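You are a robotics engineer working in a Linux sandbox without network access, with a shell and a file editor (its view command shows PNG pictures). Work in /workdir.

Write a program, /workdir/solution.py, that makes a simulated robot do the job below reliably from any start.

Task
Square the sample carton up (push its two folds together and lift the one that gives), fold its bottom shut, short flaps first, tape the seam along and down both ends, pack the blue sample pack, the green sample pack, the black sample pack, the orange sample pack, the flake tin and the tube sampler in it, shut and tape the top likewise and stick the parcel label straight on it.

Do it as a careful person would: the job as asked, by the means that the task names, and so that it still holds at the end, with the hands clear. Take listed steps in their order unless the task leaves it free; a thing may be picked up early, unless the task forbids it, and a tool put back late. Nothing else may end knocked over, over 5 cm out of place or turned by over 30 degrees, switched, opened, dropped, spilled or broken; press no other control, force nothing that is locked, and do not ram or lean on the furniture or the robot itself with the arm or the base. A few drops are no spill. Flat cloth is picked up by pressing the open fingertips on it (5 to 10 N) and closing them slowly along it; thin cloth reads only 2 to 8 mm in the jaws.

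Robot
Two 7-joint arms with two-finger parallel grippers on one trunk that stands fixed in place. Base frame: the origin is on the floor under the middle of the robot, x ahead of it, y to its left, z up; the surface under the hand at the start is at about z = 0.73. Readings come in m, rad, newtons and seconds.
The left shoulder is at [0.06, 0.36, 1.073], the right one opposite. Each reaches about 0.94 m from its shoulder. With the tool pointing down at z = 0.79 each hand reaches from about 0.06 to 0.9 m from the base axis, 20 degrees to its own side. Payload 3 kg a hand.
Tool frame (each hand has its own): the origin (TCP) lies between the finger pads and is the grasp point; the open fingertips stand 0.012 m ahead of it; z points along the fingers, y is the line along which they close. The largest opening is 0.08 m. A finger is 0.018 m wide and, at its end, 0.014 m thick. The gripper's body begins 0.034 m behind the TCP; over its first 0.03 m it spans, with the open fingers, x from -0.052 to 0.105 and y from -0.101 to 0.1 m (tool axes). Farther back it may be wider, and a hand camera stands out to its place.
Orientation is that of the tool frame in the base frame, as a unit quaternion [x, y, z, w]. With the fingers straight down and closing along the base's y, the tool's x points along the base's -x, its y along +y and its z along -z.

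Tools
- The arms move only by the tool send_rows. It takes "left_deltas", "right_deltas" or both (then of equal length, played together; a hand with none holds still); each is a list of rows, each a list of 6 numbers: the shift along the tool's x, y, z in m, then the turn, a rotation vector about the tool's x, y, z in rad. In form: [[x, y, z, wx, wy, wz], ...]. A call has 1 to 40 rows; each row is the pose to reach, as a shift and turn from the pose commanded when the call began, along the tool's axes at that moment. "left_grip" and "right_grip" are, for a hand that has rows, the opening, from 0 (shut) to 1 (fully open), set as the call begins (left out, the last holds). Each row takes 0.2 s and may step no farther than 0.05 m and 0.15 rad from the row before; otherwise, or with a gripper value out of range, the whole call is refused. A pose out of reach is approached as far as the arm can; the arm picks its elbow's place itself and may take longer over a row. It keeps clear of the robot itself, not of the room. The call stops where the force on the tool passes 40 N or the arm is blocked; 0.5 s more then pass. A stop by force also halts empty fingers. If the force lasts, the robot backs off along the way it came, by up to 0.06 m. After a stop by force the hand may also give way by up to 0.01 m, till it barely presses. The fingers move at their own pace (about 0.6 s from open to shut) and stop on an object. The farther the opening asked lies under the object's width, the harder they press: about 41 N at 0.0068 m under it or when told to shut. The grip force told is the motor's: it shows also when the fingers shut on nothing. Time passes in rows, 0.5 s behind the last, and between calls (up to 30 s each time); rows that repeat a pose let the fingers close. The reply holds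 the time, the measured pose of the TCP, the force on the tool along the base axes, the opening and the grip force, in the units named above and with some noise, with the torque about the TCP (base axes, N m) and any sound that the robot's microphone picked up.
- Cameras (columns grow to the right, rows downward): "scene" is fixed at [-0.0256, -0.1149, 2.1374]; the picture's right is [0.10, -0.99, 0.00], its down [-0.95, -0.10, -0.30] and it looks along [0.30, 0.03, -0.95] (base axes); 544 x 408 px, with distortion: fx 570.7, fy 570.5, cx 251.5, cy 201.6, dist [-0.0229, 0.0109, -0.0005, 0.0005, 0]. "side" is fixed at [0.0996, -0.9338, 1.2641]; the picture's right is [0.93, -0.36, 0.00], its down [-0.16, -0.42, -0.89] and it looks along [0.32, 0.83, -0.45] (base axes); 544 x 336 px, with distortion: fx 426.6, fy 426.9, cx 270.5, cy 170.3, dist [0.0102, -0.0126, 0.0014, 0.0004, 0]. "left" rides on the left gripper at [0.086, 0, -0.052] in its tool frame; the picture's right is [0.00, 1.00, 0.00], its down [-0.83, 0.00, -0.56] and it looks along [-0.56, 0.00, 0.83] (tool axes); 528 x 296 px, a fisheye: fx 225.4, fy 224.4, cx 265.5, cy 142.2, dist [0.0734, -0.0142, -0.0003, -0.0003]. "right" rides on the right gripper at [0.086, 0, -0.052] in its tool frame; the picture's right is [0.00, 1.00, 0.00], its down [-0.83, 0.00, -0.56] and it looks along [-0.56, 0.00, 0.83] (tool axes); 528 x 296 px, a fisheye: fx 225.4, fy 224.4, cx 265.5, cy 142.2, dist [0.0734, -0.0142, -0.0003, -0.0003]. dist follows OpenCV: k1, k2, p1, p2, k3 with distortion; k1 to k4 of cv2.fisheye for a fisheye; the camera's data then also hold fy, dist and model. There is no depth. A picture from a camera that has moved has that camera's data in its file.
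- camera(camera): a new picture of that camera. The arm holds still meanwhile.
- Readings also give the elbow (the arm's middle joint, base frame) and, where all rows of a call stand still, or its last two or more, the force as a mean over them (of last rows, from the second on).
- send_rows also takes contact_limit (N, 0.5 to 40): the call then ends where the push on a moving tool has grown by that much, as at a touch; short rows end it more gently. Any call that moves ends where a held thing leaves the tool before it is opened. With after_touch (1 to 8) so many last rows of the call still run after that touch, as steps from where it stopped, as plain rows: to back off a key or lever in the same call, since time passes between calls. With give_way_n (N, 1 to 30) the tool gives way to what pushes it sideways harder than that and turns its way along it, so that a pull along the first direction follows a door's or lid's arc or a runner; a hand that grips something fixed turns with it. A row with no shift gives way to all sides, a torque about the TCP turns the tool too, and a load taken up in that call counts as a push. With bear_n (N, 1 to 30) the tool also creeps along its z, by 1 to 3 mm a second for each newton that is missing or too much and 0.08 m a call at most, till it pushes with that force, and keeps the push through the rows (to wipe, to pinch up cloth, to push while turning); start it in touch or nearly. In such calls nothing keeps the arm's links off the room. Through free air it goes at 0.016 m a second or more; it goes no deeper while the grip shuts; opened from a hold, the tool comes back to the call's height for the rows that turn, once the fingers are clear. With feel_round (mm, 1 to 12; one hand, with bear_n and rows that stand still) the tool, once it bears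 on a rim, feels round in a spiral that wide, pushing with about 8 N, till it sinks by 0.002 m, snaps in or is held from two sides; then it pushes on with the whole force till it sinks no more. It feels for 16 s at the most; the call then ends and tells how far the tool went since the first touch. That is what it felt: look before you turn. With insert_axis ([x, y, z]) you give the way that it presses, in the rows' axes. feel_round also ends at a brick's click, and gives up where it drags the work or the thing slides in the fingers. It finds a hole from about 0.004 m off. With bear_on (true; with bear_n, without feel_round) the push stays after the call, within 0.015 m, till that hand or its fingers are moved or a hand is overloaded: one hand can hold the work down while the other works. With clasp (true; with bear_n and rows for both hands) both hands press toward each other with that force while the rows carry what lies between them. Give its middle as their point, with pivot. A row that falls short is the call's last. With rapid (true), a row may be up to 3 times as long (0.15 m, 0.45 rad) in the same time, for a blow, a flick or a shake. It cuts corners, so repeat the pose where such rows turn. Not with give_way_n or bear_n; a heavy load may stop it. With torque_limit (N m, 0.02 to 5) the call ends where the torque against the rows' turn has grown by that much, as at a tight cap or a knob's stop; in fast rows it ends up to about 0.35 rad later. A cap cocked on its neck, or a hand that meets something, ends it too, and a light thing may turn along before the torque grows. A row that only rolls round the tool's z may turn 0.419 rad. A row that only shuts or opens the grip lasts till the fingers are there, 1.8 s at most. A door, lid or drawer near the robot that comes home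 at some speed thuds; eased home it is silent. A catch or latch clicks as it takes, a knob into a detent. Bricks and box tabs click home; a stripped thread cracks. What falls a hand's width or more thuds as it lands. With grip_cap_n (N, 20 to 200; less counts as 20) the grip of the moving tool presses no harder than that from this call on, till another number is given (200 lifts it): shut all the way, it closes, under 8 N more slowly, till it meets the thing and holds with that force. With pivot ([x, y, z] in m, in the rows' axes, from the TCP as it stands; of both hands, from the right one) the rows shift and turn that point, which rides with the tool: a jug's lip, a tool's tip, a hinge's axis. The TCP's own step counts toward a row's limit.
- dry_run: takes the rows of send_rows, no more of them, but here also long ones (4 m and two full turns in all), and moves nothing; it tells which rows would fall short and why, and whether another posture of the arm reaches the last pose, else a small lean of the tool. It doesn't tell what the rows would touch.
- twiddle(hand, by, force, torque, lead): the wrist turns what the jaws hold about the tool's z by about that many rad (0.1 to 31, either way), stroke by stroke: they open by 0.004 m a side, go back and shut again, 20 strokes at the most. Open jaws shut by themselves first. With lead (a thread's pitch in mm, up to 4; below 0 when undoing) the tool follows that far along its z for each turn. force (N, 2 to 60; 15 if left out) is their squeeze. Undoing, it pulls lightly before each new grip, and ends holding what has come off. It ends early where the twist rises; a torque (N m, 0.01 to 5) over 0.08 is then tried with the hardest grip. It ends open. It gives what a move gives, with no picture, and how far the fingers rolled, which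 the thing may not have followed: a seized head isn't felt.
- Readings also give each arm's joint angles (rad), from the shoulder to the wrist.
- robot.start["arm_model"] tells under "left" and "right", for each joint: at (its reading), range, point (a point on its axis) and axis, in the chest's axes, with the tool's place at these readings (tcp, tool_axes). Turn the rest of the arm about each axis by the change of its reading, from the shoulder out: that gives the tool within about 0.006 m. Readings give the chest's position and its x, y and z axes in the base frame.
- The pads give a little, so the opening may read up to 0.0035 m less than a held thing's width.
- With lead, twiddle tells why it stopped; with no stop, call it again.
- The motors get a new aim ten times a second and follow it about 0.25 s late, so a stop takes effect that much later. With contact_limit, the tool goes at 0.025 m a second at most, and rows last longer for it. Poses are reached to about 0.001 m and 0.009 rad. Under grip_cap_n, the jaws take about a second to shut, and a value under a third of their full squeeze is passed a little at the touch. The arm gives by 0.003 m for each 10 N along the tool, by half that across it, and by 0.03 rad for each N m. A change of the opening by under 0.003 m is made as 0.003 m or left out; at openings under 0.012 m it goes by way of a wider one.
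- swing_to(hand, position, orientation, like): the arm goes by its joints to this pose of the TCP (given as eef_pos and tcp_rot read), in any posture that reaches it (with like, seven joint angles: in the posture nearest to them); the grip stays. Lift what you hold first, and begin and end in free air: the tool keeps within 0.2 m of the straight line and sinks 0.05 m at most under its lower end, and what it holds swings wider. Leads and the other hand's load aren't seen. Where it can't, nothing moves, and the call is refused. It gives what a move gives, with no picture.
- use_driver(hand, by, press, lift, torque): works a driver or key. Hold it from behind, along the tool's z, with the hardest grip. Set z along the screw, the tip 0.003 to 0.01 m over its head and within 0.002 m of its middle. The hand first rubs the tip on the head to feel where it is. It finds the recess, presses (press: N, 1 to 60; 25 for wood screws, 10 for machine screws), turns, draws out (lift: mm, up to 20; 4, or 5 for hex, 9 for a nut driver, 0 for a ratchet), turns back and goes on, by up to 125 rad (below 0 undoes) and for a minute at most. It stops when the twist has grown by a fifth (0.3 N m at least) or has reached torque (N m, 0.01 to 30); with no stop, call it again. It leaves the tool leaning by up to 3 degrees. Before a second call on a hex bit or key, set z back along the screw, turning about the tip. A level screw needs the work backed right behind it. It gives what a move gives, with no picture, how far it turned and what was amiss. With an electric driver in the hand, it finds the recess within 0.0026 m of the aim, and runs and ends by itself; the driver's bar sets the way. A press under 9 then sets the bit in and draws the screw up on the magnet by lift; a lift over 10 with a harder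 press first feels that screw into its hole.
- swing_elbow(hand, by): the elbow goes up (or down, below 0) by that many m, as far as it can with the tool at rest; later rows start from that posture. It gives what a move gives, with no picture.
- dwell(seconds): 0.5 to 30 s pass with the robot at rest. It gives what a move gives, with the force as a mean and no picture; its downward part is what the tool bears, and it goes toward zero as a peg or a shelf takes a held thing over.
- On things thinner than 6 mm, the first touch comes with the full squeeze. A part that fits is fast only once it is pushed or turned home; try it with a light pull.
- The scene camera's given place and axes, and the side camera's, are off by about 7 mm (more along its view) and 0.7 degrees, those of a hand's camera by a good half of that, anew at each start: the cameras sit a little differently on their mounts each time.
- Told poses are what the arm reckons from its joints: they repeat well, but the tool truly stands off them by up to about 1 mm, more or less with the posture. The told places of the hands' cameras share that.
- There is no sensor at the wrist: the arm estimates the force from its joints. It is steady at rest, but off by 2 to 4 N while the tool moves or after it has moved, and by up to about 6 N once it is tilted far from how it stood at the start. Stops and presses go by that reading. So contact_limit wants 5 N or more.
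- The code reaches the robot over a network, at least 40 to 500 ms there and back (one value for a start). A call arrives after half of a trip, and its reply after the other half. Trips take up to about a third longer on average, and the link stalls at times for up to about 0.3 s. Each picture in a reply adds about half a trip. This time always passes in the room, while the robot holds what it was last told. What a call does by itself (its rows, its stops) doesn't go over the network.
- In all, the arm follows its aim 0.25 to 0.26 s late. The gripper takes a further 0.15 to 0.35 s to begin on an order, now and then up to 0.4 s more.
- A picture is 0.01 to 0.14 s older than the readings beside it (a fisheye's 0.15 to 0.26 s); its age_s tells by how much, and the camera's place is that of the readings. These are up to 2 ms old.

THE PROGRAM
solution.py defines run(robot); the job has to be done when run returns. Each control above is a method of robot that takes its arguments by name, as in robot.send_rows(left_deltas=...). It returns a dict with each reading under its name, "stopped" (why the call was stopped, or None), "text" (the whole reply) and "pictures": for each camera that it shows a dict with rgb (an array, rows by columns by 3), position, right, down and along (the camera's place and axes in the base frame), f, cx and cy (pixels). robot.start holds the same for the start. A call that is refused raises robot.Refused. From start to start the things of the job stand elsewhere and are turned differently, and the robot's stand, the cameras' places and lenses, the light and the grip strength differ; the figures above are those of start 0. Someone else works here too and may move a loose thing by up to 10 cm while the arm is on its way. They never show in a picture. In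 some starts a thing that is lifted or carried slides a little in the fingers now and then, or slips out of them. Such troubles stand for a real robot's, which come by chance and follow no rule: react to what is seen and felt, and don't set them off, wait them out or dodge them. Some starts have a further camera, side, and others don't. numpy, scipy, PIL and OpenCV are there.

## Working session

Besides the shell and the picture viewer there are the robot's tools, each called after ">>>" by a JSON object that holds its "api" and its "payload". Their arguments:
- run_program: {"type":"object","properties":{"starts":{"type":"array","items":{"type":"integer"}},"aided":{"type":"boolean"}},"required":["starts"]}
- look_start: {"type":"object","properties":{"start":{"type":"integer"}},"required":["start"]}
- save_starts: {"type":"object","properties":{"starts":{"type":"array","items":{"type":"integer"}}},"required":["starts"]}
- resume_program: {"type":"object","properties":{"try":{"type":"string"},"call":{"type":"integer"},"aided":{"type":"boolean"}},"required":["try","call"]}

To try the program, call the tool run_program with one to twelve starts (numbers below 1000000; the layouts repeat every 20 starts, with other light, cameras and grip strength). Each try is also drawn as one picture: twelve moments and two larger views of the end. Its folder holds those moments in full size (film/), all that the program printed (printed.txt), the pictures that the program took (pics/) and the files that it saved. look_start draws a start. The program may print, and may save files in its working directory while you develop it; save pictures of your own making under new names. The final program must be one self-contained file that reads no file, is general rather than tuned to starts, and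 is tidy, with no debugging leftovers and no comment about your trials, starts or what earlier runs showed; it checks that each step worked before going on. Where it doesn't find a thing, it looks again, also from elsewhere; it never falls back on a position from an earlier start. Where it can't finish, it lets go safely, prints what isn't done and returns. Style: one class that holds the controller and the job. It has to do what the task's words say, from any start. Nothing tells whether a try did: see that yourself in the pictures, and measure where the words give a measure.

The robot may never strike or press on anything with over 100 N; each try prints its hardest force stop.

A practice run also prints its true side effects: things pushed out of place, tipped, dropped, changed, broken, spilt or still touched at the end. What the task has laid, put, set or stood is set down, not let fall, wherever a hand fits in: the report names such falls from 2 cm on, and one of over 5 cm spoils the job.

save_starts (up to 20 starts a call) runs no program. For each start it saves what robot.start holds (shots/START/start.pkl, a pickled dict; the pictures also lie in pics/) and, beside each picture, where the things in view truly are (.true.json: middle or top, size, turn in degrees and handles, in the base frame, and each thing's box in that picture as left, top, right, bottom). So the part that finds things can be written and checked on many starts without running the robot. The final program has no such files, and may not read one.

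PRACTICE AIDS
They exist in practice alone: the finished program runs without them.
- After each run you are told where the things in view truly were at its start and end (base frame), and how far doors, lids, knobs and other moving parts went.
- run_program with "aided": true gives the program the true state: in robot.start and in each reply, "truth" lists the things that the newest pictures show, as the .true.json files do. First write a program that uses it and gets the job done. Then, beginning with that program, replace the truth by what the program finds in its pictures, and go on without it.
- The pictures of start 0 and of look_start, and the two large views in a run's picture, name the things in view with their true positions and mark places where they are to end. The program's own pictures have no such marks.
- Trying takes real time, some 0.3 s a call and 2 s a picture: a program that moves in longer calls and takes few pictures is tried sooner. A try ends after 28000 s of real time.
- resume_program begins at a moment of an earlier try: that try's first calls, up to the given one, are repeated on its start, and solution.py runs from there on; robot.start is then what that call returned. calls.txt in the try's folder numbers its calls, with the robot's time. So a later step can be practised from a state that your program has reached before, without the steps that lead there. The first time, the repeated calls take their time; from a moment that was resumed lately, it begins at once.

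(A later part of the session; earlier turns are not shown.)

```bash
cd /workdir; ls; ls src dev; wc -l src/* dev/*.py
```

```text
__pycache__
dev
pics
runs
shots
solution.py
src
start0
v
dev:
base.py
bk.py
bk0.py
cal.py
cam.py
e1.py
e10.py
e11.py
e12.py
e13.py
e14.py
e15.py
e16.py
e17.py
e18.py
e19.py
e2.py
e20.py
e21.py
e22.py
e23.py
e24.py
e25.py
e26.py
e27.py
e28.py
e29.py
e3.py
e30.py
e31.py
e32.py
e4.py
e5.py
e6.py
e7.py
e8.py
e9.py
fake.py
h1.py
h2.py
kin.py
lay.py
mk.sh
mont.py
off.py
st.py
st1.py
st2.py
sv.py

src:
p0_head.py
p2_see.py
p3_find.py
  124 src/p0_head.py
  175 src/p2_see.py
   31 src/p3_find.py
   92 dev/base.py
   22 dev/bk.py
   17 dev/bk0.py
    5 dev/cal.py
   20 dev/cam.py
   24 dev/e1.py
   19 dev/e10.py
   22 dev/e11.py
   25 dev/e12.py
   29 dev/e13.py
   22 dev/e14.py
   32 dev/e15.py
    9 dev/e16.py
   16 dev/e17.py
   23 dev/e18.py
   13 dev/e19.py
   22 dev/e2.py
   18 dev/e20.py
   27 dev/e21.py
   31 dev/e22.py
   26 dev/e23.py
   12 dev/e24.py
   10 dev/e25.py
   15 dev/e26.py
   15 dev/e27.py
   20 dev/e28.py
   28 dev/e29.py
   11 dev/e3.py
   19 dev/e30.py
   13 dev/e31.py
   19 dev/e32.py
   21 dev/e4.py
   29 dev/e5.py
   12 dev/e6.py
   29 dev/e7.py
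   21 dev/e8.py
    5 dev/e9.py
   11 dev/fake.py
   17 dev/h1.py
    9 dev/h2.py
   30 dev/kin.py
    8 dev/lay.py
   11 dev/mont.py
   23 dev/off.py
   16 dev/st.py
   24 dev/st1.py
   10 dev/st2.py
   10 dev/sv.py
 1292 total
```

```bash
cd /workdir; cat src/p0_head.py src/p2_see.py src/p3_find.py
```

```text
"""Set up, pack, tape and label the sample carton with two arms and their hand cameras."""
import cv2
import numpy as np
from scipy.spatial.transform import Rotation

X, Y, Z = np.eye(3)
HANDS = ('left', 'right')

# Sizes of the things of the job, in metres.
TABLE = 0.73
LENGTH, WIDTH, WALL, FLAP, CARD = 0.23, 0.16, 0.101, 0.08, 0.0033
BOARD = 0.011
FEEDER = 0.075
LABEL = (0.114, 0.076)
PACK = (0.103, 0.056, 0.023)

# Colours as log(red / green), log(blue / green), taken from those of the table top.
CARD_HUE, WHITE_HUE = (0.32, -0.19), (0.16, 0.06)
GOODS = (('blue sample pack', PACK, (-0.2, 0.55)),
         ('green sample pack', PACK, (-0.42, -0.11)),
         ('black sample pack', PACK, None),
         ('orange sample pack', PACK, (0.72, -0.62)),
         ('flake tin', (0.08, 0.056, 0.024), WHITE_HUE),
         ('tube sampler', (0.106, 0.045, 0.033), WHITE_HUE))

# Tool frame: the fingertips' lead over the TCP, the hand camera's place and line of sight.
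TIP = 0.012
EYE, SIGHT = np.array([0.086, 0.0, -0.052]), np.array([-0.56, 0.0, 0.828])


class Stuck(Exception):
    """A step of the job could not be done."""


def vec(*values):
    return np.array(values, float)


def unit(v):
    return v / np.linalg.norm(v, axis=-1, keepdims=True)


def heading(degrees):
    return vec(np.cos(np.radians(degrees)), np.sin(np.radians(degrees)), 0)


def bearing(v):
    return np.degrees(np.arctan2(v[1], v[0]))


def wrap(angle, period=360):
    return (angle + period / 2) % period - period / 2


def spin(axis, degrees):
    return Rotation.from_rotvec(unit(axis) * np.radians(degrees)).as_matrix()


def rotvec(matrix):
    return Rotation.from_matrix(matrix).as_rotvec()


def frame(z, x):
    """Axes with the given z, and x as near to the given one as can be."""
    z = unit(z)
    x = unit(x - z * (x @ z))
    return np.column_stack([x, np.cross(z, x), z])


def lean(toward, degrees, camera):
    """A tool that points down, its wrist leaning to one side, its camera on the given side."""
    angle = np.radians(degrees)
    return frame(-Z * np.cos(angle) - toward * np.sin(angle), camera)


def at_tips(point, axes):
    return point - axes[:, 2] * TIP, axes


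def block(middle, axes, size):
    """A box as five rows: its middle, its three axes and its half sizes."""
    return np.array([middle, *axes, np.asarray(size) / 2])


def level_block(x, y, yaw, foot, size):
    along = heading(yaw)
    return block(vec(x, y, foot + size[2] / 2), (along, np.cross(Z, along), Z), size)


def carton_blocks(middle, along, across, up, corner, upper, lower):
    """The walls and flaps of the carton. Flap angles go round from the long side at -across."""
    slant = along * np.cos(np.radians(corner)) + across * np.sin(np.radians(corner))
    square = across * np.cos(np.radians(corner)) - along * np.sin(np.radians(corner))
    sides = ((along, -across, -slant * WIDTH, LENGTH), (slant, -square, along * LENGTH, WIDTH),
             (along, across, slant * WIDTH, LENGTH), (slant, square, -along * LENGTH, WIDTH))
    blocks = []
    for (run, out, offset, length), *angles in zip(sides, upper, lower):
        centre = middle + offset / 2
        blocks.append(block(centre + out * CARD / 2, (run, out, up), (length + CARD, CARD, WALL)))
        hinge = WALL / 2 - (CARD if length == WIDTH else 0)
        for end, angle in zip((up, -up), np.radians(angles)):
            reach = end * np.cos(angle) - out * np.sin(angle)
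            face = out * np.cos(angle) + end * np.sin(angle)
            blocks.append(block(centre + end * hinge + reach * FLAP / 2 + face * CARD / 2,
                                (run, face, reach), (length - CARD, CARD, FLAP)))
    return np.array(blocks)


def lying_carton(x, y, yaw, corner):
    """The carton on its long wall, whose middle is at x, y."""
    along, angle = heading(yaw), np.radians(corner)
    middle = vec(x, y, TABLE + CARD) + (along * np.cos(angle) + Z * np.sin(angle)) * WIDTH / 2
    return carton_blocks(middle, along, Z, np.cross(Z, along), corner, [0] * 4, [0] * 4)


def meets(eye, rays, blocks):
    """Which of the rays from the eye meet any of the blocks."""
    start = np.einsum('bij,bj->bi', blocks[:, 1:4], eye - blocks[:, 0])
    step = np.einsum('bij,nj->nbi', blocks[:, 1:4], rays) + 1e-12
    one, other = (-blocks[:, 4] - start) / step, (blocks[:, 4] - start) / step
    enter, leave = np.minimum(one, other).max(2), np.maximum(one, other).min(2)
    return ((enter < leave) & (leave > 0)).any(1)


    # ------------------------------------------------------------------ seeing

    def read_picture(self, name, picture):
        """A picture with its colours told from the table top's, and a mask of what is free to see."""
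        rgb = cv2.GaussianBlur(picture['rgb'].astype(np.float32), (0, 0), 0.6)
        log = np.log(rgb + 8)
        hue = np.dstack([log[..., 0] - log[..., 1], log[..., 2] - log[..., 1]])
        rows, columns = np.indices(hue.shape[:2])
        free = np.ones(hue.shape[:2], bool)
        if name in HANDS:
            aside, below = np.abs(columns - picture['cx']), rows - picture['cy']
            fingers = (below > 0.26 * picture['f']) & (aside > (self.opening(name) - 0.01) * 4.8 * picture['f'])
            free = ~fingers & (np.hypot(aside, below) < 1.12 * picture['f'])
        green = free & (np.abs(hue - (-0.16, -0.11)) < (0.11, 0.13)).all(2) & (rgb[..., 1] > 45)
        if green.mean() > 0.06 or name not in self.table_hue:
            self.table_hue[name] = np.median(hue[green], 0) if green.any() else vec(-0.16, -0.11)
        level = np.median(rgb[..., 1][green]) if green.any() else 110
        return dict(picture, name=name, free=free, hue=(hue - self.table_hue[name]).astype(np.float32),
                    light=log[..., 1] - np.float32(np.log(level + 8)))

    def camera_pose(self, view, mount=None):
        """A camera's place and axes, put right by what is known of how it sits on its mount."""
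        mount = self.mount.get(view['name'], np.zeros(6)) if mount is None else mount
        axes = np.column_stack([view['right'], view['down'], view['along']])
        return view['position'] + axes @ mount[:3], axes @ Rotation.from_rotvec(mount[3:]).as_matrix()

    def project(self, view, points, mount=None):
        eye, axes = self.camera_pose(view, mount)
        x, y, z = np.moveaxis((points - eye) @ axes, -1, 0)
        k = view['dist']
        if view.get('model') == 'fisheye':
            radius = np.hypot(x, y) + 1e-12
            angle = np.minimum(np.arctan2(radius, z), 1.5)
            scale = angle * np.polyval([*k[3::-1], 1], angle ** 2) / radius
        else:
            z = np.maximum(z, 0.01)
            scale = np.polyval([k[1], k[0], 1], (x * x + y * y) / z ** 2) / z
        return np.stack([view['cx'] + view['f'] * x * scale, view['cy'] + view['fy'] * y * scale], -1)

    @staticmethod
    def sample(image, pixels):
        flat = pixels.reshape(-1, pixels.shape[-2], 2).astype(np.float32)
        values = cv2.remap(image.astype(np.float32), flat, None, cv2.INTER_LINEAR)
        return values.reshape(pixels.shape[:-1] + image.shape[2:])

    def values_at(self, views, measure, points):
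        """A measure of the pictures at points in the room, and whether any picture shows them."""
        total = seen = 0
        for view in views:
            pixels = self.project(view, points)
            free = self.sample(view['free'], pixels) > 0.99
            total, seen = total + free * self.sample(measure(view), pixels), seen + free
        return total / np.maximum(seen, 1), seen > 0

    @staticmethod
    def hued(view, hue, spread):
        return np.exp(-((view['hue'] - np.float32(hue)) ** 2).sum(2) / (2 * spread ** 2))

    def brown(self, view):
        """1 on card, wood and all that is redder, 0 on the table top."""
        return np.clip(view['hue'] @ vec(*CARD_HUE) / (vec(*CARD_HUE) ** 2).sum(), 0, 1.2)

    def search(self, views, measure, height, size, around, reach, yaws, step=0.003, rim=0.012):
        """The place and turn at which a level rectangle holds most of a measure, and its rim least."""
        span = np.arange(0, reach + np.hypot(*size[:2]) / 2 + rim, step)
        span = np.r_[-span[:0:-1], span]
        grid = np.stack(np.broadcast_arrays(around[0] + span, around[1] + span[:, None], height), -1)
        values, seen = self.values_at(views, measure, grid)
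        layers = np.dstack([values * seen, seen]).astype(np.float32)
        inner = tuple(2 * int(s / step / 2) + 1 for s in size[:2])
        outer = tuple(n + 2 * int(round(rim / step)) for n in inner)
        middle, best = len(span) // 2, (-np.inf, None)
        for yaw in yaws:
            turned = cv2.warpAffine(layers, cv2.getRotationMatrix2D((middle, middle), yaw, 1), layers.shape[:2])
            inside = cv2.boxFilter(turned, -1, inner, normalize=False)
            border = cv2.boxFilter(turned, -1, outer, normalize=False) - inside
            score = inside[..., 0] / np.prod(inner) - border[..., 0] / np.maximum(border[..., 1], 1)
            score[np.hypot(span, span[:, None]) > reach] = -np.inf
            row, column = np.unravel_index(score.argmax(), score.shape)
            if score[row, column] > best[0]:
                place = around[:2] + (heading(yaw) * span[column] + heading(yaw + 90) * span[row])[:2]
                best = (score[row, column], vec(*place, yaw))
        return best

    def outline_points(self, view, blocks, mount, spacing):
        """Points on the blocks' outline in a view: block, place in it, pixel, and the way out there."""
        owners, places, runs = [], [], []
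        for owner, halves in enumerate(blocks[:, 4]):
            for axis in np.flatnonzero(halves > spacing / 2):
                count = int(2 * halves[axis] / spacing)
                edge = [(t, a, b) for t in (2 * np.arange(count) + 1) / count - 1 for a in (-1, 1) for b in (-1, 1)]
                places.append(np.roll(edge, axis, 1))
                owners += [owner] * len(edge)
                runs += [blocks[owner, 1 + axis]] * len(edge)
        owners, places, runs = np.array(owners), np.vstack(places), np.array(runs)
        points = self.block_points(blocks, owners, places)
        eye = self.camera_pose(view, mount)[0]
        aside = np.cross(unit(points - eye), runs)
        slanted = np.linalg.norm(aside, axis=1) > 0.3
        aside = unit(aside + 1e-9)
        one, other = (meets(eye, points + aside * gap - eye, blocks) for gap in (0.0002, -0.0002))
        aside *= np.where(one, -1, 1)[:, None]
        keep = slanted & (one != other) & ~meets(eye, points + aside * 0.007 - eye, blocks)
        pixels, ahead, beside = (self.project(view, (points + shift)[keep], mount)
                                 for shift in (0, runs * 0.001, aside * 0.001))
        out = unit(ahead - pixels + 1e-12) @ [[0, 1], [-1, 0]]
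        out *= np.sign(((beside - pixels) * out).sum(1, keepdims=True))
        return owners[keep], places[keep], pixels, out

    @staticmethod
    def block_points(blocks, owners, places):
        return blocks[owners, 0] + np.einsum('ni,nij->nj', places * blocks[owners, 4], blocks[owners, 1:4])

    def edge_offsets(self, view, image, pixels, out, reach):
        """How far out from each pixel the image steps down, how high the step is, and if it can be seen."""
        offsets = np.arange(-reach - 2, reach + 2.01, 0.5)
        lines = pixels[:, None] + offsets[:, None] * out[:, None]
        sideways = (out @ [[0, 1], [-1, 0]])[:, None]
        profile, bright = (np.mean([self.sample(layer, lines + sideways * s) for s in (-1.2, 0, 1.2)], 0)
                           for layer in (image, np.exp(view['light'])))
        free = self.sample(view['free'], lines).min(1) > 0.99
        steps, sharp = (sum(line[:, 4 - k:-4 - k] - line[:, 4 + k:len(offsets) - 4 + k] for k in (1, 2, 3, 4)) / 4
                        for line in (profile, profile * bright))
        offsets = offsets[4:-4]
        peak = (steps * np.exp(-(offsets / reach) ** 2 / 2)).argmax(1)
        near = np.abs(offsets - offsets[peak, None]) < 1.6
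        # Hue alone puts an edge too far toward its darker side; weighted by brightness it does not.
        weights = near * (np.maximum(sharp - 0.6 * (sharp * near).max(1, keepdims=True), 0) + 1e-6)
        return weights @ offsets / weights.sum(1), (steps * near).max(1), free

    def fit(self, views, measure, shape, start, spread, reaches=(8, 5, 3, 2), spacing=0.008, calibrate=False):
        """Fit the outline of shape(*values) to the edges of a measure of the pictures.

        Gives the values, and the share of the outline in view that lies on such an edge.
        With calibrate, the cameras' seats on their mounts are fitted too.
        """
        names = sorted({view['name'] for view in views})
        count = len(start)
        prior = np.concatenate([start] + [np.zeros(6) if calibrate else self.mount[name] for name in names])
        spread = np.r_[spread, [0.003, 0.003, 0.007, 0.006, 0.006, 0.006] * len(names) * calibrate]
        values, images, share = prior.copy(), [measure(view) for view in views], 0

        def mount(view, trial):
            return trial[count:].reshape(-1, 6)[names.index(view['name'])]

        for reach in reaches:
            blocks, found, shown = shape(*values[:count]), [], 0
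            for view, image in zip(views, images):
                owners, places, pixels, out = self.outline_points(view, blocks, mount(view, values), spacing)
                if len(owners):
                    offsets, heights, free = self.edge_offsets(view, image, pixels, out, reach)
                    good = free & (heights > 0.2)
                    shown += free.sum()
                    found.append((view, owners[good], places[good], (pixels + offsets[:, None] * out)[good], out[good]))
            if sum(len(entry[1]) for entry in found) < 6:
                return values[:count], 0

            def misses(trial):
                blocks = shape(*trial[:count])
                return np.concatenate([((self.project(view, self.block_points(blocks, owners, places), mount(view, trial))
                                         - edge) * out).sum(1) for view, owners, places, edge, out in found])

            miss = misses(values)
            nudges = np.eye(len(spread), len(values)) * spread[:, None] * 0.01
            slopes = np.column_stack([misses(values + nudge) - miss for nudge in nudges]) * 100
            away, change = (values - prior)[:len(spread)] / spread, np.zeros(len(spread))
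            for width in np.geomspace(reach, max(reach / 5, 0.5), 6):
                weighted = slopes.T / (1 + ((miss + slopes @ change) / width) ** 2) ** 2
                change = -np.linalg.solve(weighted @ slopes + np.eye(len(spread)), weighted @ miss + away)
            values[:len(spread)] += change * spread
            share = (np.abs(miss + slopes @ change) < 1.2).sum() / max(shown, 1)
        if calibrate:
            self.mount.update(zip(names, values[count:].reshape(-1, 6)))
        return values[:count], share

    # ------------------------------------------------------------------ finding things

    def foreign(self, view):
        """1 on whatever has neither the table top's colour nor that of wood and card."""
        return 1 - np.maximum(self.hued(view, CARD_HUE, 0.13), self.hued(view, (0, 0), 0.07))

    def red(self, view):
        return np.clip((view['hue'][..., 0] - 0.45) / 0.3, 0, 1) * np.clip((view['hue'][..., 1] + 0.35) / 0.2, 0, 1)

    def white(self, view):
        return np.clip(view['light'] / 0.4, 0, 1.2) * self.hued(view, WHITE_HUE, 0.2)

    def goods_colour(self, view, name, hue):
        if hue is None:
            return np.clip(-(view['light'] + 0.35) / 0.4, 0, 1) * self.hued(view, WHITE_HUE, 0.17)
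        if hue == WHITE_HUE:
            return self.white(view) + self.red(view) * (1 if 'tube' in name else -2)
        size = np.linalg.norm(hue)
        along, aside = view['hue'] @ (vec(*hue) / size), view['hue'] @ (vec(-hue[1], hue[0]) / size)
        least = max(vec(*CARD_HUE) @ hue / size + 0.05, 0.1)
        return np.clip((along - least) / 0.15, 0, 1) * np.exp(-(aside / 0.2) ** 2 / 2)

    def find_goods(self, views, item, around, reach, foot=TABLE + BOARD):
        """Place and turn of one of the goods, or None."""
        name, size, hue = item
        score, guess = self.search(views, lambda view: (self.foreign(view) + self.goods_colour(view, name, hue)) / 2,
                                   foot + size[2], size, around, reach, range(0, 180, 5), rim=0.009)
        place, share = self.fit(views, self.foreign, lambda *pose: level_block(*pose, foot, size)[None],
                                guess, (0.005, 0.005, 4), (4, 3, 2), spacing=0.005)
        return place, score, share
```

```bash
cd /workdir/dev; for f in base.py h1.py h2.py kin.py bk.py st.py lay.py sv.py fake.py cal.py mk.sh mont.py; do echo "#### $f"; cat $f; done
```

```text
#### base.py
import numpy as np, cv2, json, pickle, time
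from scipy.spatial.transform import Rotation as Rot
np.set_printoptions(precision=4, suppress=True, linewidth=200)
X,Y,Z=np.eye(3)
def V(*a): return np.array(a,float)
def unit(v):
    v=np.asarray(v,float); return v/np.linalg.norm(v)
def rot(axis,deg): return Rot.from_rotvec(unit(axis)*np.radians(deg)).as_matrix()
def rv(R): return Rot.from_matrix(R).as_rotvec()
def frame(z,x=None,y=None):
    z=unit(z)
    if x is not None:
        x=np.asarray(x,float); x=unit(x-z*(x@z)); y=np.cross(z,x)
    else:
        y=np.asarray(y,float); y=unit(y-z*(y@z)); x=np.cross(y,z)
    return np.column_stack([x,y,z])
DOWN=frame(-Z,x=-X)
CAM_P=V(0.086,0,-0.052); CAM_R=np.column_stack([[0,1,0],[-0.828,0,-0.5607],[-0.5607,0,0.828]])
class B:
    def __init__(s,robot):
        s.r=robot; s.last=robot.start; s.cmd={}; s.n=0; s.truth={}
        for h in('left','right'): s.sync(h)
        s.take(robot.start)
    def take(s,o):
        s.last={**s.last,**o}
        odd=[l for l in o.get('text','').split('\n') if l and not l.startswith(('t:','left_','right_','chest','taken','right joints','left joints','truth','stops so far'))]
        if odd: print('   !',' / '.join(odd)[:260])
        for t in (o.get('truth') or []):
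            if isinstance(t,dict): s.truth[t['name']]=t
        return o
    def pose(s,h): return np.array(s.last[h+'_eef_pos']),Rot.from_quat(s.last[h+'_tcp_rot']).as_matrix()
    def force(s,h): return np.array(s.last[h+'_ft_force'])
    def sync(s,h): s.cmd[h]=s.pose(h)
    def path(s,h,way,step,turn):
        p,R=s.cmd[h]; out=[]
        for p1,R1 in way:
            p1=p if p1 is None else np.asarray(p1,float); R1=R if R1 is None else R1
            w=rv(R.T@R1); n=max(1,int(np.ceil(max(np.linalg.norm(p1-p)/step,np.linalg.norm(w)/turn)-1e-9)))
            out+=[(p+(p1-p)*k/n,R@Rot.from_rotvec(w*k/n).as_matrix()) for k in range(1,n+1)]
            p,R=p1,R1
        return out
    def play(s,paths,grips={},**kw):
        n=max(len(p) for p in paths.values())
        paths={h:p+[p[-1]]*(n-len(p)) for h,p in paths.items()}
        for i in range(0,n,40):
            a=dict(kw)
            for h,P in paths.items():
                p0,R0=s.cmd[h]
                a[h+'_deltas']=[[*map(float,R0.T@(p-p0)),*map(float,rv(R0.T@R))] for p,R in P[i:i+40]]
                if grips.get(h) is not None: a[h+'_grip']=float(grips[h])
            o=s.take(s.r.send_rows(**a))
            if 'out of reach' in o['text']:
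                raise RuntimeError('short '+o['text'][-300:])
            if o['stopped'] or 'bear_n' in kw or 'give_way_n' in kw:
                for h in paths: s.sync(h)
                if o['stopped']:
                    return o
            else:
                for h,P in paths.items(): s.cmd[h]=P[i:i+40][-1]
        return o
    def go(s,h,p=None,R=None,grip=None,step=0.04,turn=0.13,hold=0,**kw):
        P=s.path(h,[(p,R)],step,turn); return s.play({h:P+[P[-1]]*hold},{h:grip},**kw)
    def way(s,h,way,grip=None,step=0.04,turn=0.13,hold=0,**kw):
        P=s.path(h,way,step,turn); return s.play({h:P+[P[-1]]*hold},{h:grip},**kw)
    def both(s,wl,wr,gl=None,gr=None,step=0.04,turn=0.13,hold=0,**kw):
        P={'left':s.path('left',wl,step,turn),'right':s.path('right',wr,step,turn)}
        n=max(map(len,P.values()))+hold
        return s.play({h:p+[p[-1]]*(n-len(p)) for h,p in P.items()},{'left':gl,'right':gr},**kw)
    def grip(s,h,g,n=4,**kw): return s.play({h:[s.cmd[h]]*n},{h:g},**kw)
    def swing(s,h,p,R,**kw):
        o=s.take(s.r.swing_to(hand=h,position=[float(v) for v in p],orientation=[float(v) for v in Rot.from_matrix(R).as_quat()],**kw)); s.sync(h); return o
    def campose(s,eye,target,down):
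        z=unit(np.subtract(target,eye)); C=frame(z,y=down); R=C@CAM_R.T
        u,_,vt=np.linalg.svd(R); R=u@vt
        return np.asarray(eye)-R@CAM_P,R
    def pic(s,c,name=None):
        o=s.take(s.r.camera(camera=c)); p=o['pictures'][c]; s.n+=1
        pickle.dump({'pic':p,'read':{k:v for k,v in s.last.items() if k not in('pictures','text')}},open(f'p_{name or s.n}.pkl','wb'))
        cv2.imwrite(f'p_{name or s.n}.png',p['rgb'][...,::-1]); return p
    def rep(s,tag,hs=('left','right')):
        print(tag,'t=%.1f'%s.last['t'],*[f"| {h[0]} p{s.pose(h)[0]} err{(s.pose(h)[0]-s.cmd[h][0])*1000} {np.degrees(np.linalg.norm(rv(s.pose(h)[1].T@s.cmd[h][1]))):.1f}d F{s.force(h)} o{s.last[h+'_opening']:.4f}" for h in hs])
    def tr(s,*keys):
        print('  TR',[(n.replace('sample carton','c'),t.get('now',None) if 'now' in t else (t.get('centre',t.get('top')),t.get('yaw'),t.get('tilt'))) for n,t in s.truth.items() if any(k in n for k in keys)])
    def T(s,name):
        for t in s.last.get('truth') or []:
            if t['name']==name or t['name']=='sample carton '+name: return t
    def ang(s):
        return ' '.join('%s=%.0f'%(''.join(w[0] if w!='bottom' and w!='back' else w[:2] for w in t['name'].split()[2:]),t['now']) for t in sorted(s.last.get('truth') or [],key=lambda t:t['name']) if 'now' in t)

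    def box(s):
        c=s.T('sample carton'); w=s.T('back wall')
        return c,w
#### h1.py
def lean(d,deg,cam):
    t=np.radians(deg); return frame(-Z*np.cos(t)-unit(d)*np.sin(t),x=cam)
def tcp(tip,R): return tip-R[:,2]*0.012,R
def carton(b):
    for cam in('side','scene','left','right'):
        b.pic(cam,'tmp'); c=b.T('sample carton'); i=b.T('inside')
        if c and i: break
    o=V(*i['top'][:2],c['centre'][2]); a=np.radians(c['yaw']); e=V(np.cos(a),np.sin(a),0)
    if e[1]+e[0]<0: e=-e
    return o+Z*0.0505,e,np.cross(Z,e)
def side(o,d,pts,ln):
    R=lean(d,ln,d); return [tcp(o+d*s+Z*z,R) for s,z in pts]
def arc(w,ths,r=0.05): return [(w-r*np.sin(t)+0.013*np.cos(t),0.004+r*np.cos(t)+0.006*np.sin(t)) for t in np.radians(ths)]
ROL=V(0.234,-0.033,0); PG=V(0.044,0,-0.002)
def gunpose(rol,f,pitch):
    G=rot(np.cross(Z,f),pitch)@np.column_stack([f,Z,np.cross(f,Z)]); return rol+G@(PG-ROL),G@frame(-Z,x=-X)
def tapes(b): return [t for t in b.last.get('truth') or [] if 'tape' in t['name']]
#### h2.py
def posture(b,h,p,R):
    A=b.A[h]; rng=np.random.default_rng(0); q=np.array(b.last[h+'_joint angles'])
    Q=A.lo+(A.hi-A.lo)*rng.uniform(0.15,0.85,(40,7)); Q[:,0]=rng.uniform(-1.5,1.5,40); Q[:,1]=rng.uniform(-0.8,1.0,40); Q[:,2]*=0.6; Q[0]=q
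    Q,e,m=bik(A,p,R,Q,n=50); J=bfk(A,Q)[2]
    sc=np.minimum(m.min(1),0.4)+3*np.minimum(J[:,3,2]-1.25,0)-0.03*np.abs(Q-q).sum(1)-100*(e>1e-3)
    return Q[sc.argmax()]
def swing(b,h,p,R):
    if not hasattr(b,'A'): b.A={k:Arm(b.r.start['arm_model'][k],np.array(b.r.start['chest position'])) for k in('left','right')}
    return b.swing(h,p,R,like=[float(v) for v in posture(b,h,p,R)])
#### kin.py
class Arm:
    def __init__(s,m,chest):
        s.q0=np.array(m['at']); s.lo,s.hi=np.array(m['range']).T
        s.pt=np.array(m['point'])+chest; s.ax=np.array([unit(a) for a in m['axis']])
        s.p=np.array(m['tcp'])+chest; s.R=np.array(m['tool_axes']).T
    def fk(s,q):
        R=np.eye(3); t=np.zeros(3); P=[];A=[]
        Rs=Rot.from_rotvec(s.ax*(q-s.q0)[:,None]).as_matrix()
        for Ri,pt,ax in zip(Rs,s.pt,s.ax):
            P.append(R@pt+t); A.append(R@ax); t=t+R@(pt-Ri@pt); R=R@Ri
        return R@s.p+t,R@s.R,np.array(P),np.array(A)
    def ik(s,p,R,q,n=60,mid=0.1):
        q=np.array(q,float); c=(s.lo+s.hi)/2; w=(s.hi-s.lo)/2
        for i in range(n):
            pp,RR,P,A=s.fk(q); e=np.r_[p-pp,0.3*rv(R@RR.T)]
            J=np.vstack([np.cross(A,pp-P).T,0.3*A.T]); Ji=J.T@np.linalg.inv(J@J.T+1e-4*np.eye(6))
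            x=(q-c)/w; dq=Ji@e+(np.eye(7)-Ji@J)@(-mid*x**5*3)
            q=np.clip(q+dq*min(1,0.3/(np.abs(dq).max()+1e-9)),s.lo,s.hi)
            if np.linalg.norm(e)<3e-4 and i>n//6: break
        return q,np.linalg.norm(e),np.minimum(q-s.lo,s.hi-q)
HAND=np.array([[0,y,-0.056,0.023] for y in np.linspace(-0.08,0.08,7)]+[[0,y,-0.08,0.028] for y in np.linspace(-0.072,0.072,5)]+
  [[-0.033,0,-0.066,0.024],[0.092,0,-0.069,0.024],[0.055,0,-0.09,0.014],[0,0,-0.115,0.045],[0,0,-0.15,0.048],[0,0.06,-0.14,0.028],[0,-0.06,-0.14,0.028],[0,0,-0.2,0.05],[0,0,-0.24,0.046],[0,0,0.002,0.012],[0,0,-0.02,0.018]])
def balls(A,q):
    p,R,P,Ax=A.fk(q); out=[np.c_[p+HAND[:,:3]@R.T,HAND[:,3]]]
    w,e,sh=P[5],P[3],P[1]
    L=[(w,0.055),(w+Ax[5]*0.05,0.055),(w-Ax[5]*0.05,0.055),(e,0.065),(e+Ax[3]*0.06,0.06),(e-Ax[3]*0.06,0.06),(sh,0.08),(sh+Ax[1]*0.07,0.07),(sh-Ax[1]*0.07,0.07),(sh-Z*0.12,0.07),(sh-Z*0.22,0.08)]
    k=P[3]+(P[4]-P[3])-Ax[4]*((P[4]-P[3])@Ax[4])
    L+=[(w+(k-w)*t,0.075 if t<0.5 else 0.062) for t in (0.2,0.4,0.6,0.8,1)]+[(sh+(P[2]-sh)*t,0.062) for t in (0.4,0.7,1)]
    out.append([[*c,r] for c,r in L]); return np.vstack(out)
def gap(a,b): return (np.linalg.norm(a[:,None,:3]-b[None,:,:3],axis=2)-a[:,None,3]-b[None,:,3]).min()
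#### bk.py
exec(open('/workdir/dev/off.py').read()); exec(open('/workdir/dev/h1.py').read())
def bfk(A,Q):
    N=len(Q); R=np.broadcast_to(np.eye(3),(N,3,3)); t=np.zeros((N,3)); P=[];Ax=[]
    for j in range(7):
        a=A.ax[j]; K=np.cross(np.eye(3),a); d=(Q[:,j]-A.q0[j])[:,None,None]
        Ri=np.eye(3)+np.sin(d)*K+(1-np.cos(d))*(K@K)
        P.append(R@A.pt[j]+t); Ax.append(R@a); t=t+np.einsum('nij,nj->ni',R,A.pt[j]-Ri@A.pt[j]); R=R@Ri
    return R@A.p+t,R@A.R,np.stack(P,1),np.stack(Ax,1)
def bik(A,p,R,Q,n=30,mid=0.1):
    Q=Q.copy(); c=(A.lo+A.hi)/2; w=(A.hi-A.lo)/2
    for i in range(n):
        pp,RR,P,Ax=bfk(A,Q); e=np.c_[p-pp,0.3*Rot.from_matrix(R@RR.transpose(0,2,1)).as_rotvec()]
        J=np.concatenate([np.cross(Ax,pp[:,None]-P),0.3*Ax],2).transpose(0,2,1)
        Ji=J.transpose(0,2,1)@np.linalg.inv(J@J.transpose(0,2,1)+1e-4*np.eye(6))
        g=-mid*3*((Q-c)/w)**7*(i<n-4)
        dq=np.einsum('nij,nj->ni',Ji,e-np.einsum('nij,nj->ni',J,g))+g
        Q=np.clip(Q+dq*np.minimum(1,0.3/(np.abs(dq).max(1,keepdims=True)+1e-9)),A.lo,A.hi)
    return Q,np.linalg.norm(e,axis=1),np.minimum(Q-A.lo,A.hi-Q)
def stroke(o,e,p0=108,p1=35,p2=52):
    pts=[(0.131,-0.05,p0),(0.131,0,p0),(0.11,0.013,85),(0.05,0.013,65),(-0.02,0.013,50),(-0.11,0.013,p1+5),(-0.131,0,p1),(-0.131,-0.05,p1),(-0.131,-0.05,p2)]
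    return [gunpose(o+e*s+Z*z,e,p) for s,z,p in pts]
def D(deg): return V(np.cos(np.radians(deg)),np.sin(np.radians(deg)),0)
#### st.py
exec(open('/workdir/dev/bk.py').read())
def rate(h,cands,S=12,ez=1.1,flip=True):
    A=ARM[h]; rng=np.random.default_rng(0); N=len(cands)
    Q=A.lo+(A.hi-A.lo)*rng.uniform(0.15,0.85,(N*S,7)); Q[:,0]=rng.uniform(-1.5,1.5,len(Q)); Q[:,1]=rng.uniform(-0.8,1.0,len(Q)); Q[:,2]*=0.6
    best=np.full(len(Q),9.0)
    for k in range(len(cands[0])):
        p=np.repeat([c[k][0] for c in cands],S,0); R=np.repeat([c[k][1] for c in cands],S,0); Q0=Q
        Q,e,m=bik(A,p,R,Q,n=60 if k==0 else 20)
        mm=np.where(e<1e-3,m.min(1),-1)
        if k: mm=np.where(np.abs(Q-Q0).max(1)>0.9,-1,mm)
        else: QS=Q
        _,_,J,_=bfk(A,Q); mm=np.where(J[:,3,2]>ez,mm,-1)
        best=np.minimum(best,mm)
    i=best.reshape(N,S).argmax(1)+np.arange(N)*S
    return best[i],QS[i],Q[i]
def fm(b): return ' '.join('  .' if v<0.03 else '%3.1f'%v for v in b)
#### lay.py
import json,glob,numpy as np
LAY=[]
for k in range(20):
    T={}
    for f in glob.glob(f'/workdir/shots/{k}/pics/*.true.json'):
        d=json.load(open(f)); d=d if isinstance(d,list) else d.get('things',d)
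        for t in d: T.setdefault(t['name'],t)
    LAY.append(T)
#### sv.py
exec(open('/workdir/dev/off.py').read())
import glob
SV={int(f.split('start')[1].split('/')[0]):pickle.load(open(f,'rb')) for f in sorted(glob.glob('/workdir/runs/03[34]_*/survey.pkl'))}
def D(deg): return V(np.cos(np.radians(deg)),np.sin(np.radians(deg)),0)
def packs(S):
    P={}
    for tag,c,p,T in S['shots']:
        for t in T or []:
            if t['name']=='sample pack': P[round(t['centre'][0],2)]=t
    return [P[k] for k in sorted(P)]
#### fake.py
exec(open('/workdir/dev/sv.py').read())
import os
src=open('/workdir/src/p0_head.py').read()+'class F:\n    def __init__(s): s.mount={h:np.zeros(6) for h in HANDS}; s.table_hue={}\n    def opening(s,h): return 0.08\n'+open('/workdir/src/p2_see.py').read()
if os.path.exists('/workdir/src/p3_find.py'): src+=open('/workdir/src/p3_find.py').read()
exec(compile(src,'src','exec'))
def draw(f,view,blocks,sc=2,col=(0,255,255),im=None):
    if im is None: im=cv2.resize(view['rgb'][...,::-1],None,fx=sc,fy=sc,interpolation=cv2.INTER_CUBIC)
    for u,v in f.outline_points(view,blocks,None,0.005)[2]:
        u,v=int(round((u+.5)*sc-.5)),int(round((v+.5)*sc-.5))
        if 0<=u<im.shape[1] and 0<=v<im.shape[0]: im[v,u]=col
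    return im
#### cal.py
exec(open('/workdir/dev/fake.py').read())
def calib(k):
    S=SV[k]; f=F(); W={(tag,c):f.read_picture(c,p) for tag,c,p,_ in S['shots'] if c in HANDS}; c=S['truth']['sample carton']; t=vec(*c['centre'][:2],c['yaw'])
    f.fit([v for (tag,c),v in W.items() if tag in (0,'c')],f.brown,lying_carton,vec(*t,2),[0.02,0.02,5,0.01],reaches=(9,6,4,3,2,2),calibrate=True)
    return S,f,W
#### mk.sh
#!/bin/bash
cd /workdir/dev; cat base.py "$@" > ../solution.py; python3 -m py_compile ../solution.py
#### mont.py
import sys,cv2,numpy as np
# mont.py out cols scale files...
out,cols,sc=sys.argv[1],int(sys.argv[2]),float(sys.argv[3])
ims=[cv2.imread(f) for f in sys.argv[4:]]
ims=[cv2.resize(i,None,fx=sc,fy=sc,interpolation=cv2.INTER_CUBIC if sc>1 else cv2.INTER_AREA) for i in ims]
h=max(i.shape[0] for i in ims); w=max(i.shape[1] for i in ims)
W=np.zeros((h*((len(ims)+cols-1)//cols),w*cols,3),np.uint8)
for k,i in enumerate(ims):
    cv2.putText(i,sys.argv[4+k].split('/')[-1][:-4],(4,14),0,0.5,(0,255,255),1)
    W[k//cols*h:k//cols*h+i.shape[0],k%cols*w:k%cols*w+i.shape[1]]=i
cv2.imwrite(out,W)
```

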